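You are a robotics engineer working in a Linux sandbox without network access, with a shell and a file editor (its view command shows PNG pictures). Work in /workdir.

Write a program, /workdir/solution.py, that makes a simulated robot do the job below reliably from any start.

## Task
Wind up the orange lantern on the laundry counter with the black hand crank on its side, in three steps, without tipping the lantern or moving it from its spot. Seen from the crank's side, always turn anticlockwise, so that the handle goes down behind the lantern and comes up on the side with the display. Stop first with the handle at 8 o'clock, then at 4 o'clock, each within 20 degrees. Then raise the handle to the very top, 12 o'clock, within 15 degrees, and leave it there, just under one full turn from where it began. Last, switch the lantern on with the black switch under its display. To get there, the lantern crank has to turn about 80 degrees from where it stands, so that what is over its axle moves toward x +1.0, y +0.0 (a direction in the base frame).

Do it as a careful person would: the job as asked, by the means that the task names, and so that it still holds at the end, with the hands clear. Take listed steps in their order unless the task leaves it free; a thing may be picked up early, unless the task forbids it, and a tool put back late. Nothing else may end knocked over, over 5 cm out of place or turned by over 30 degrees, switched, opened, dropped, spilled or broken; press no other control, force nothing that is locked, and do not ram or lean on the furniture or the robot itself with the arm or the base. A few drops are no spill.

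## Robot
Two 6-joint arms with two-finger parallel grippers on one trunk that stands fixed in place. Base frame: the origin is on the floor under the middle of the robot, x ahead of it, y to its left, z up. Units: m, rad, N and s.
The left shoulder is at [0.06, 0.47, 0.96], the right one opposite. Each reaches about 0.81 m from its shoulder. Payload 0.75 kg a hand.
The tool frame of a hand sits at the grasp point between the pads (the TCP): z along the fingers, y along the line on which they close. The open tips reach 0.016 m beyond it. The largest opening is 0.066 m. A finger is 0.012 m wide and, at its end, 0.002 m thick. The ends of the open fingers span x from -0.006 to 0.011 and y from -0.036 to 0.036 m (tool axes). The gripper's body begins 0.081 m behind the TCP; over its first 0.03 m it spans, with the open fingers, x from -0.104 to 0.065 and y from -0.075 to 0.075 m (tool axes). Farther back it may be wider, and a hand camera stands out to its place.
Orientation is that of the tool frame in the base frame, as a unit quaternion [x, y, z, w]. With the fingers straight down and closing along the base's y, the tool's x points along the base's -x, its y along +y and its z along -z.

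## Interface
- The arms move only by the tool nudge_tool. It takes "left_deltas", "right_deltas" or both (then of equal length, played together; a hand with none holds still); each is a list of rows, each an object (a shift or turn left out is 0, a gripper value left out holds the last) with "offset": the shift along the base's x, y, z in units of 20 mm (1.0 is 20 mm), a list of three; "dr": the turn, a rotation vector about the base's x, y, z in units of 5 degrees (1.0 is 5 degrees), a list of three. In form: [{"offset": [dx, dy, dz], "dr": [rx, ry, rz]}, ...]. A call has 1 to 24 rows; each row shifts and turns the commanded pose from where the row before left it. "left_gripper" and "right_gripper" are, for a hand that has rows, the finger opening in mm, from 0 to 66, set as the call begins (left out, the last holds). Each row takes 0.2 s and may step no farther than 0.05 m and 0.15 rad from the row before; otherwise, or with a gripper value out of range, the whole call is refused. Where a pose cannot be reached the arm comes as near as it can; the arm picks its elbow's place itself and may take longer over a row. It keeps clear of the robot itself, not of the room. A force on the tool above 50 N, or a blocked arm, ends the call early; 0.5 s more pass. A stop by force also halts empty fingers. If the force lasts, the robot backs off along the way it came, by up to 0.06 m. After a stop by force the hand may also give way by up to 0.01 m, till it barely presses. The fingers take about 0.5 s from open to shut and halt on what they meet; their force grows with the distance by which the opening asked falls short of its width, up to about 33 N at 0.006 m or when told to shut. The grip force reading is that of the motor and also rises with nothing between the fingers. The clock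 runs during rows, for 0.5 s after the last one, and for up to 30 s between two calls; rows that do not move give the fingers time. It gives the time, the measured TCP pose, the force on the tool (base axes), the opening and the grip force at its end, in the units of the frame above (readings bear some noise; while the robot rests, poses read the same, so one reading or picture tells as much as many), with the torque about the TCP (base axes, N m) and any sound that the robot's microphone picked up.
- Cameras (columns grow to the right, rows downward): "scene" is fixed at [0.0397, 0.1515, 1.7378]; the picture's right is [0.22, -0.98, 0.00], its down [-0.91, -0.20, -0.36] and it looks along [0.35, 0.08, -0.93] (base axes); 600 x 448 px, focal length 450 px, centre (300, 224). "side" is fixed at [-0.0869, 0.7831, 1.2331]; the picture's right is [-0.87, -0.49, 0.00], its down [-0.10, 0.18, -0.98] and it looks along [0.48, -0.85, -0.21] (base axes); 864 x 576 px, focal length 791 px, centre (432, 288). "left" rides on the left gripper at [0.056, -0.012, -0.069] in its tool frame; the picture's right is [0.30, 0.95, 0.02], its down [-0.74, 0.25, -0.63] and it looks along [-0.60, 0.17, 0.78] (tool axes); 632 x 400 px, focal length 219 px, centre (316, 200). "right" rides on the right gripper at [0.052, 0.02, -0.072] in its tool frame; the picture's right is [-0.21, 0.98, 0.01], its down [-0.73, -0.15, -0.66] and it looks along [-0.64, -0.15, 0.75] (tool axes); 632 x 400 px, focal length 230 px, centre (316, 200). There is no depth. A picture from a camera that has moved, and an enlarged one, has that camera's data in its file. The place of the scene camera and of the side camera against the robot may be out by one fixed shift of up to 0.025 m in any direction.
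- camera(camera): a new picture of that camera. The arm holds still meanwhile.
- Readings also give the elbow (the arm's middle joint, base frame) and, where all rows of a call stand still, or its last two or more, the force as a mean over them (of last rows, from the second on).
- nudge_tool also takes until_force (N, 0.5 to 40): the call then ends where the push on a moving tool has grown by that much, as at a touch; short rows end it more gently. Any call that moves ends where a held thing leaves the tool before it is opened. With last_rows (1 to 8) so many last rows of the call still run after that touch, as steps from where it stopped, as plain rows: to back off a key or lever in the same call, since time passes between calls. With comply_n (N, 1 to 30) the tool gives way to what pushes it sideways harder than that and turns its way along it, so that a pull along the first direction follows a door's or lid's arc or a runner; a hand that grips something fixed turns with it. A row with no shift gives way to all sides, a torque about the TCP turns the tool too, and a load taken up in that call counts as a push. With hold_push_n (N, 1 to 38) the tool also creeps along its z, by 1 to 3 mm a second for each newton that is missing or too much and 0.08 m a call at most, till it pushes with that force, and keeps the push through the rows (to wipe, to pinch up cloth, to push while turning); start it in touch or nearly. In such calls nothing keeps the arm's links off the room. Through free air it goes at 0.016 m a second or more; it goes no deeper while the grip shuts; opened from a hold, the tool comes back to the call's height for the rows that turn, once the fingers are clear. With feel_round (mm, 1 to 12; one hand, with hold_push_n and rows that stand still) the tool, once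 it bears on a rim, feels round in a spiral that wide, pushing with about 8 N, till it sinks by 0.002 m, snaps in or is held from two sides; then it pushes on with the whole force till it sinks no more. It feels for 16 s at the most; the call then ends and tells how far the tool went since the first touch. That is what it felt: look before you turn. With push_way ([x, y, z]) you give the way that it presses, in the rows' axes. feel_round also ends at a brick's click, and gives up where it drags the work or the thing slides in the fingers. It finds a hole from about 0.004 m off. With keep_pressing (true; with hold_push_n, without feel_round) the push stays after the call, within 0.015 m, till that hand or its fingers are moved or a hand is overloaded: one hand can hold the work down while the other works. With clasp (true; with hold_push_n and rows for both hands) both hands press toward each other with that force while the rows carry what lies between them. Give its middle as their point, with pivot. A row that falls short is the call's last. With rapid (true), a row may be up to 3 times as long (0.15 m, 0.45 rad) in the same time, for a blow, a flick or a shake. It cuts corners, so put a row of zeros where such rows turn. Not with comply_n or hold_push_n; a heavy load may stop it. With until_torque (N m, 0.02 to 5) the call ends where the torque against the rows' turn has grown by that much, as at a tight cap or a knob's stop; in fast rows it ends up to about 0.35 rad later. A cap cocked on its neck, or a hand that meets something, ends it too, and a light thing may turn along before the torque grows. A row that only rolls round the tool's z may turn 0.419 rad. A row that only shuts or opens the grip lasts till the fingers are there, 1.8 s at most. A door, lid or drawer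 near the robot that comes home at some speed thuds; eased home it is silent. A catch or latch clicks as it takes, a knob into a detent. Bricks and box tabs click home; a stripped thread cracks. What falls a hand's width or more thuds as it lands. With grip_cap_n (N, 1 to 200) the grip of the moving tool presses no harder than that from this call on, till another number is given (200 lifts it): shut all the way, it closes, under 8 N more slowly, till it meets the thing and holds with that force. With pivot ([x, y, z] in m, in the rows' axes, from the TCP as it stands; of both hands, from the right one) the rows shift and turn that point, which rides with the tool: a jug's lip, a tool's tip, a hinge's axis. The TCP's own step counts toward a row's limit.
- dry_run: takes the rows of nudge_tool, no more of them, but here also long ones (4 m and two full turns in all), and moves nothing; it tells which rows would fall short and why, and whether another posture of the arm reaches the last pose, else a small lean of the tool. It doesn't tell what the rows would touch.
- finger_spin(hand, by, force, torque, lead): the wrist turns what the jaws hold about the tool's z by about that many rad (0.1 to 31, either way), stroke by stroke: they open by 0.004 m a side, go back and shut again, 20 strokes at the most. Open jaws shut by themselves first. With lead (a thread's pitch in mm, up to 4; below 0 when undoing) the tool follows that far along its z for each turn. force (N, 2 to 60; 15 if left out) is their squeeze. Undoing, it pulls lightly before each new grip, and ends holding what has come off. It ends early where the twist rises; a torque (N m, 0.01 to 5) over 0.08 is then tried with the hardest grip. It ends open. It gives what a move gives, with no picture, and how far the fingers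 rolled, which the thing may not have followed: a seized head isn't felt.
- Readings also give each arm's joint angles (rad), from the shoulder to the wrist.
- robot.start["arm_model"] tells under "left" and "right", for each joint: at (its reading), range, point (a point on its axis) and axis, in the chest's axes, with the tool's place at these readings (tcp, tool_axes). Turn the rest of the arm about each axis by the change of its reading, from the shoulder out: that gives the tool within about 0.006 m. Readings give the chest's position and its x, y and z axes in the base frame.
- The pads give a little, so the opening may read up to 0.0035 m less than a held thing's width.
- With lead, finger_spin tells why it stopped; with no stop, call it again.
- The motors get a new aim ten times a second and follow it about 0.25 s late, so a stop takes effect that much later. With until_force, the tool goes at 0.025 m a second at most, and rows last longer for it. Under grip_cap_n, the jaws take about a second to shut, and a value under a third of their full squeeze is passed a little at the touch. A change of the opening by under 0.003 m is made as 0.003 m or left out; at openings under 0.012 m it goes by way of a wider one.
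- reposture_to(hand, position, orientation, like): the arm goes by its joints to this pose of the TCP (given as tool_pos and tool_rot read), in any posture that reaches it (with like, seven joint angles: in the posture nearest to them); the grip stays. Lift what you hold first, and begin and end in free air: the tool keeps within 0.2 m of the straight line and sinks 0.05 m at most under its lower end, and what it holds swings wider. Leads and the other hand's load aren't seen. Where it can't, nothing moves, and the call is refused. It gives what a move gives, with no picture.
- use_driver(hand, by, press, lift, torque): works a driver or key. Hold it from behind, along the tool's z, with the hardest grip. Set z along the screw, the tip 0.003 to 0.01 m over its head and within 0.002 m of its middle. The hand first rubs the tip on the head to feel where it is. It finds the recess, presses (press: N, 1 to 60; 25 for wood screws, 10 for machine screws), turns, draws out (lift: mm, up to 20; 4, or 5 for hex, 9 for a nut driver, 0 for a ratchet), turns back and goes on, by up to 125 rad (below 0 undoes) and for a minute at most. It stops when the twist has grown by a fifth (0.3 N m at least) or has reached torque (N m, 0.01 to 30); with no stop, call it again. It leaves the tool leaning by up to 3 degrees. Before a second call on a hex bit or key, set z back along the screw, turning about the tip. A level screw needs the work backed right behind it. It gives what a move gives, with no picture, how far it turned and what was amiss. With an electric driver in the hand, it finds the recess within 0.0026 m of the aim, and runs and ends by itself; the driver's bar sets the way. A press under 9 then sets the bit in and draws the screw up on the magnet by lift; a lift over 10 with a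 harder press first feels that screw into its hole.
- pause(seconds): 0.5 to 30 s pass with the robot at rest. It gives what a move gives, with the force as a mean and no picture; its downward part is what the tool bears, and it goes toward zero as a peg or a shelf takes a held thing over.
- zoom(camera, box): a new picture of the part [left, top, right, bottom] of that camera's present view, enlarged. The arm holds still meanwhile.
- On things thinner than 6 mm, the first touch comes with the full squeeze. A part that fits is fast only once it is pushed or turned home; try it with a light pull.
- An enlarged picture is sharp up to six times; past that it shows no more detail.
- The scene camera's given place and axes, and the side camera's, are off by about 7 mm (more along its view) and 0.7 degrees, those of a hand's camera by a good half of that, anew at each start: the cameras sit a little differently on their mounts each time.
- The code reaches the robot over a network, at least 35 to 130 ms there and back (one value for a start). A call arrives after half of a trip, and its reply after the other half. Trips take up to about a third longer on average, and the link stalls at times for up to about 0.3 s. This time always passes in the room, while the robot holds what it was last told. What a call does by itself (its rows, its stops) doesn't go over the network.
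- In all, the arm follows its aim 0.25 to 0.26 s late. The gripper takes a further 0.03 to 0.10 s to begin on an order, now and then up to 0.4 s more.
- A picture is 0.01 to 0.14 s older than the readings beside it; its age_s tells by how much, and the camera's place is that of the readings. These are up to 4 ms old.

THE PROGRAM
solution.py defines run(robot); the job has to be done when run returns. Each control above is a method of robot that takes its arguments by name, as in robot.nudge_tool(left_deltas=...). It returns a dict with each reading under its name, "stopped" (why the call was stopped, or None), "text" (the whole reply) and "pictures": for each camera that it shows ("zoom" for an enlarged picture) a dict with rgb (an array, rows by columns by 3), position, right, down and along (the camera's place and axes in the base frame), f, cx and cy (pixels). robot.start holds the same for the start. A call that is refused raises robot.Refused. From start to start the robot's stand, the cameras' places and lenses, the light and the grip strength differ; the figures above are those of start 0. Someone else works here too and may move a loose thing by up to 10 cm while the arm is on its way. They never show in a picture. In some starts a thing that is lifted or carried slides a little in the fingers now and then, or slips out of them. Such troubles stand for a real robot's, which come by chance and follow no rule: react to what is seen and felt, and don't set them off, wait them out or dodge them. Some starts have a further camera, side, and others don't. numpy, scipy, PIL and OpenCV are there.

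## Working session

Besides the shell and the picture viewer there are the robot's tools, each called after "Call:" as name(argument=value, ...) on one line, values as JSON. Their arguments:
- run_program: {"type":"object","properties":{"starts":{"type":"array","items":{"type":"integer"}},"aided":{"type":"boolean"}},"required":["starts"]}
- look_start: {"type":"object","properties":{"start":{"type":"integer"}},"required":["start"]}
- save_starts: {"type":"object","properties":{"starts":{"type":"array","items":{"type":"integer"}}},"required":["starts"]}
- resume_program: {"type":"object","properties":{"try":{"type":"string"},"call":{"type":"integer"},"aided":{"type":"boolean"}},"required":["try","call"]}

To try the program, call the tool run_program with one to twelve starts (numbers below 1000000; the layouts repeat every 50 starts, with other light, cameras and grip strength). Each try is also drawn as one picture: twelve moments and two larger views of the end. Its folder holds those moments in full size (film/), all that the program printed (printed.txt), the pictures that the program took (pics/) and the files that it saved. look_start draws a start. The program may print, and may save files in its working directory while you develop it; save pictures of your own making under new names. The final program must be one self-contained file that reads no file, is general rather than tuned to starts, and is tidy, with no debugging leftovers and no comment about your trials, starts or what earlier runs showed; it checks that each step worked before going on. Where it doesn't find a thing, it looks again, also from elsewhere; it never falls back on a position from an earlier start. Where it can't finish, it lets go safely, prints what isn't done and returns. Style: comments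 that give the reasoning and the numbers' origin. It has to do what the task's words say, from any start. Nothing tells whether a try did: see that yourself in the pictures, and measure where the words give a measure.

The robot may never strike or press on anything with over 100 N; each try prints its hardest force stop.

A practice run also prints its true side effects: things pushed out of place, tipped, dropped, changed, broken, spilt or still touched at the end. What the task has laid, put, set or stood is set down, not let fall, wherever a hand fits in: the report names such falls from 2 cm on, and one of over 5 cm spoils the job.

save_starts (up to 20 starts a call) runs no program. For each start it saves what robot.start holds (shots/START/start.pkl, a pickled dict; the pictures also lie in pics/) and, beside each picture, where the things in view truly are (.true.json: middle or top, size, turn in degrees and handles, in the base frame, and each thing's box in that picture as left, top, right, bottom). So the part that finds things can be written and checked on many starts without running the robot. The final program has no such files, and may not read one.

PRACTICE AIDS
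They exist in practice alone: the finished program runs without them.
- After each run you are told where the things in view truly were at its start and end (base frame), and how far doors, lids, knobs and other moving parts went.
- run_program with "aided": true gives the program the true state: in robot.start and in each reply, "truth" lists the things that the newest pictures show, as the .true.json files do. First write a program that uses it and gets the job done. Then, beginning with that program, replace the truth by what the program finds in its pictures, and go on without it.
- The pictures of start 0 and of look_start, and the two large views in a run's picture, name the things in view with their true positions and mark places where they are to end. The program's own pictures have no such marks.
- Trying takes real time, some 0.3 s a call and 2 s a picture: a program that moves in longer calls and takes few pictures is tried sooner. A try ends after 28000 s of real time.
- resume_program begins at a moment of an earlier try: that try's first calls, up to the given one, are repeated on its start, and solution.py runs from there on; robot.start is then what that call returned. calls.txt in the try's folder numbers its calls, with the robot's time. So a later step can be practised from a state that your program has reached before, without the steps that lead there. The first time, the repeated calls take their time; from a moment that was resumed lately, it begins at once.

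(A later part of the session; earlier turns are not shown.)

```bash
cd /workdir && cmp solution.py final_v2.py && echo "same as tested" && python lint.py && python -c "import solution" && grep -n -i "say(\|truth\|open(\|pickle\|debug\|trial\|earlier run\|start [0-9]\|TODO" solution.py; grep -n "print(" solution.py; sed -n '/    def roll/,$p' solution.py
```

```text
same as tested
1275:        print(f"The handle rests {(self.lantern.crank - STOPS[hour]) / DEG:+.0f} degrees from {hour} o'clock.")
1316:                print("The switch has clicked over.")
1334:                    print("While letting go:", trouble)
1365:            print("Letting go:", trouble)
1371:        print("Not done:", step)
    def roll(self, span, globe):
        """Turns the crank by the gripped handle, step by step while the globe stays in its place, and tells how
        far it went. The arm is soft, so it is given a force: along the circle as much as keeps the handle
        going (0.4 N more for each degree that it trails), and across the circle what cancels any force felt there."""
        arm, lantern = self.worker, self.lantern
        axle, axis, start = lantern.pose(AXLE_HEIGHT * UP), lantern.pose.R[:, 1], arm.pose()
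        grip = start(PADS) - axle
        spoke = unit(grip - grip @ axis * axis)
        ways = np.column_stack([np.cross(axis, spoke), spoke, axis])
        force, turned, rolled, brisk = self.effort * EX, 0.0, 0.0, False
        for _ in range(int(span / (5 * DEG)) + 4):
            # The dynamo charges only when turned briskly, but a jerk at a sticking crank drags the lantern along.
            # So a step is up to 8 degrees in three rows until the handle keeps up, and then up to 20 in a single row.
            step = (span - turned) / (1 + abs(span - turned) // ((20 if brisk else 8) * DEG))
            path, loads = [], []
            for more in np.linspace(0, step, 4):
                R, swing = rot((rolled + 1.05 * more) * axis) @ start.R, rot((turned + more) * axis)
                path.append(Pose(axle + swing @ grip - R @ PADS, R))
                loads.append(np.r_[swing @ ways @ force, CRANK_TWIST * axis])
            if step < 2 * DEG or not self.plan.smooth(arm, path):
                break
            # Pads that slip let the hand roll on beyond the plan, so its room is checked as it goes.
            if turned and self.plan.ease(arm, path[1:], arm.opening, CRANK) < -0.003:
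                break
            if brisk:
                path[1:3], loads[1:3] = path[:1], loads[:1]
            if not arm.follow(path, 0.22 if brisk else 0.05, loads, rapid=brisk):
                break
            now, aimed = arm.pose(), turned + step
            turned = np.arctan2(*(now(PADS) - axle) @ ways[:, :2])
            rolled = rotvec(now.R @ start.R.T) @ axis
            felt, doubt = arm.force()
            aside = np.linalg.solve(np.eye(3) + doubt / 4 ** 2, felt - force[0] * swing @ ways[:, 0]) @ swing @ ways
            # A stretched arm's friction can take its reading near the limit. 3 mm is three times the pictures' scatter.
            if np.linalg.norm(arm.felt) > SAFE_READING or np.linalg.norm(self.globe() - globe) > 0.003:
                self.hold_firmer()
                break
            if np.linalg.norm(now(PADS) - axle - rot(turned * axis) @ grip) > 0.005:
                break  # off the circle: the grip slides
            force = np.clip(force + np.r_[0.4 * (aimed - turned) / DEG, -0.5 * aside[1:]], [3, -6, -6], [18, 6, 6])
            brisk = bool(aimed - turned < 3 * DEG)
        self.effort = force[0]
        return turned

    def stroke(self, goal):
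        """Grips the handle, turns it toward a crank angle, lets go and looks where it is."""
        arm = self.worker
        if self.plan.braced:
            self.brace()
        stroke = self.plan.stroke(arm, goal)
        path = self.plan.swivel(arm, stroke.pose(self.lantern))
        if path:
            self.move(arm, path, 0.06)
        else:
            self.approach(arm, lambda: stroke.pose(self.lantern))
        self.look(arm, least=0.25)  # this near, the hand's shadow can hide half of the edges
        arm.settle(stroke.pose(self.lantern))
        self.belief.loosen(0.003, 2 * DEG, 15 * DEG)
        globe = self.globe()
        arm.grip(0, 4)
        if not 0.012 < arm.opening < 0.023:  # the handle is 18 mm thick, and the pads give
            raise Trouble("the fingers missed the handle")
        began, span = self.lantern.crank, min(stroke.span, goal - self.lantern.crank)
        self.lantern.crank += self.roll(span, globe)
        arm.relax()
        arm.grip(AROUND_HANDLE)
        self.look(arm, crank=True, least=0.25)
        self.drift = self.spot.inv() @ self.lantern.pose
        # Under the plain hold the lantern begins to slip at about 8 N.
        self.plan.braced |= self.effort > 8 or abs(self.askew - self.meant) > 4 * DEG
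        self.check_hold()
        # Where the crank has stuck, the next stroke begins with the force at which this one ended.
        if self.lantern.crank - began > span / 2:
            self.effort = (self.effort + CRANK_FORCE) / 2

    def wind(self, hour):
        """Brings the handle to a stop, to within 5 degrees by the pictures, and lets it rest there."""
        self.worker.grip(AROUND_HANDLE)
        goal, strokes = min(STOPS[hour], 357 * DEG), 0  # the crank's travel ends at the top
        while self.lantern.crank < goal - 5 * DEG:
            if strokes == 16:  # even at the edge of the arm's reach a stroke gains 8 degrees
                raise Trouble("the crank doesn't turn")
            self.straighten(self.meant, 9 * DEG - abs(self.meant) / 5)
            if self.astray:
                raise Trouble("the lantern slides away under the hand")
            self.stroke(goal)
            strokes += 1
        self.robot.pause(seconds=2)
        self.stopped_at[hour] = self.lantern.crank
        print(f"The handle rests {(self.lantern.crank - STOPS[hour]) / DEG:+.0f} degrees from {hour} o'clock.")

    def clicked(self):
        return any("click" in arm.sounds for arm in self.arms)

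    def press(self, arm, touch):
        """Presses the switch, which the fingers meet at the pose touch, 3 N harder at a time until it clicks
        or they have gone past its travel of 5 mm. The rocker's edge rises by 30 degrees as it goes in; the push
        rises by only half of that, or the fingers would slide off. The holding hand pushes back with about a third
        of the force: the cap is nearly four times as high as the switch, so more would tip the lantern."""
        back, seat = self.lantern.pose.R[:, 0], self.holder.pose()
        way = unit(back + np.tan(15 * DEG) * UP)
        before = touch.shifted(-0.007 * way)
        arm.settle(before)
        arm.sounds = self.holder.sounds = ""
        for push in range(0, 28, 3):
            self.bear_down([seat] * 2, (1, 1), -(3 + push / 3) * back)
            depth = min(push / 3 - 1, 4) / 1000  # a stretched arm is stiff, so it also goes in by 1 mm at a time
            moved = arm.follow([before, touch.shifted(depth * way)], 0.02, [np.r_[push * way, 0, 0, 0]] * 2)
            if self.clicked() or not moved or (arm.pose().p - touch.p) @ way > 0.008:
                break
        self.bear_down([seat] * 2, (1, 1))
        arm.follow([touch.shifted(-gap * back) for gap in (0.004, 0.012)], 0.04)
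        self.switched = self.clicked()
        self.belief.loosen(0.003, 2 * DEG)

    def switch_on(self):
        """Tips the rocker over with the shut fingers; with no click, it tries a little lower and higher."""
        arm = self.worker
        angles = self.plan.press(arm)
        self.approach(arm, lambda: press_pose(self.lantern, *angles, 0.03))
        # The fingers' end reaches 2.5 mm above its middle line; it holds best if it doesn't overlap the rocker.
        for rise in (-0.0025, -0.005, 0.001):
            self.look(arm)
            arm.grip(0)
            self.move(arm, [press_pose(self.lantern, *angles, 0.012)], 0.05)
            self.look(arm)
            self.press(arm, press_pose(self.lantern, *angles, 0).shifted(rise * UP))
            self.move(arm, [press_pose(self.lantern, *angles, 0.03)], 0.05)
            arm.grip(AROUND_HANDLE)
            if self.switched:
                print("The switch has clicked over.")
                return
        raise Trouble("the switch didn't click")

    def let_go(self):
        """Takes both hands clear, the holding one last."""
        for arm in self.arms:
            for _ in range(3):
                try:
                    if arm is self.holder and self.seated:
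                        self.lift_off()
                    arm.relax()
                    if arm.opening < AROUND_HANDLE - 0.005:
                        arm.grip(AROUND_HANDLE)
                    if self.plan:
                        self.stand_back(arm)
                    break
                except (Trouble, self.robot.Refused) as trouble:
                    print("While letting go:", trouble)

    def undone(self):
        """What is left to do, by the steps' checks and a last look with the hands clear."""
        if 12 in self.stopped_at:
            self.belief.loosen(0.003, 2 * DEG, 15 * DEG)
            if any(self.belief.look(arm, crank=True) for arm in self.arms):
                self.stopped_at[12] = self.lantern.crank
        left = [f"bringing the handle to rest at {hour} o'clock" for hour, goal in STOPS.items()
                if abs(self.stopped_at.get(hour, np.inf) - goal) > 15 * DEG]
        if not self.switched:
            left.append("switching the lantern on")
        if self.astray or abs(self.askew) > 10 * DEG:
            left.append("leaving the lantern on its spot, facing as it did")
        return left


def run(robot):
    job = Job(robot)
    # After a failed step, a fresh look and a fresh hold go on from where the crank stands.
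    for _ in range(4):
        try:
            job.find()
            job.hold()
            job.bring_in_reach()
            for hour in STOPS:
                if hour not in job.stopped_at:
                    job.wind(hour)
            job.switch_on()
            job.straighten()
        except (Trouble, robot.Refused) as trouble:
            print("Letting go:", trouble)
        finally:
            job.let_go()
        if job.switched or job.astray:
            break
    for step in job.undone():
        print("Not done:", step)
```

View /workdir/runs/065_start38/film.png

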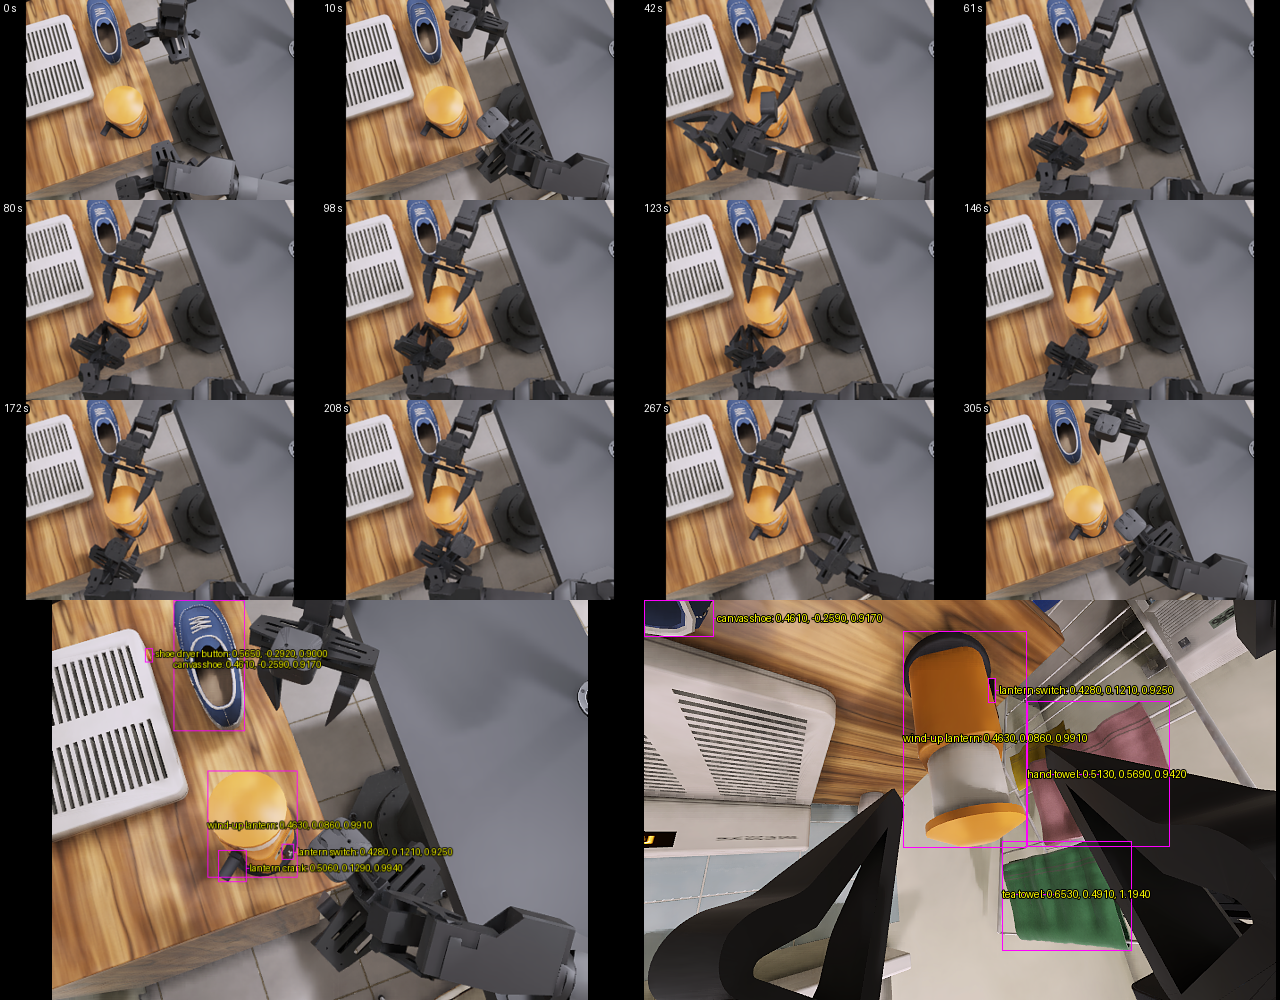

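```bash
cd /workdir && ls runs/065_start38 runs/065_start38/pics | head -30; grep -n -B3 pause runs/065_start38/calls.txt; ls runs/065_start38/pics | wc -l; cat runs/065_start38/pics/$(ls runs/065_start38/pics | grep json | sed -n 20p) | head -c 600
```

```text
runs/065_start38:
calls.txt
film
film.png
pics
printed.txt
solution.py

runs/065_start38/pics:
000_left.json
000_left.png
000_right.json
000_right.png
000_scene.json
000_scene.png
000_side.json
000_side.png
001_scene.json
001_scene.png
002_zoom.json
002_zoom.png
006_scene.json
006_scene.png
007_zoom.json
007_zoom.png
008_left.json
008_left.png
009_right.json
009_right.png
012_right.json
72-72 111.3 s nudge_tool
73-73 112.7 s nudge_tool
74-74 112.8 s camera
75:75 117.2 s pause
--
113-113 164.7 s nudge_tool
114-114 166.5 s nudge_tool
115-115 166.6 s camera
116:116 171.1 s pause
--
168-168 243.6 s nudge_tool
169-169 245.0 s nudge_tool
170-170 245.1 s camera
171:171 249.8 s pause
156
{"position": [0.5888, 0.1745, 0.9766], "right": [0.7556, -0.5386, 0.3728], "down": [-0.353, 0.1446, 0.9244], "along": [-0.5517, -0.83, -0.0809], "f": 189.7, "cx": 316.0, "cy": 200.0, "age_s": 0.098}
```

```bash
cd /workdir && cmp solution.py final_v2.py && echo identical && python3 -m py_compile solution.py && echo compiles && wc -l solution.py && grep -nE "open\(|imwrite|\.save\(|pickle|truth" solution.py | head
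```

```text
identical
compiles
1371 solution.py
```

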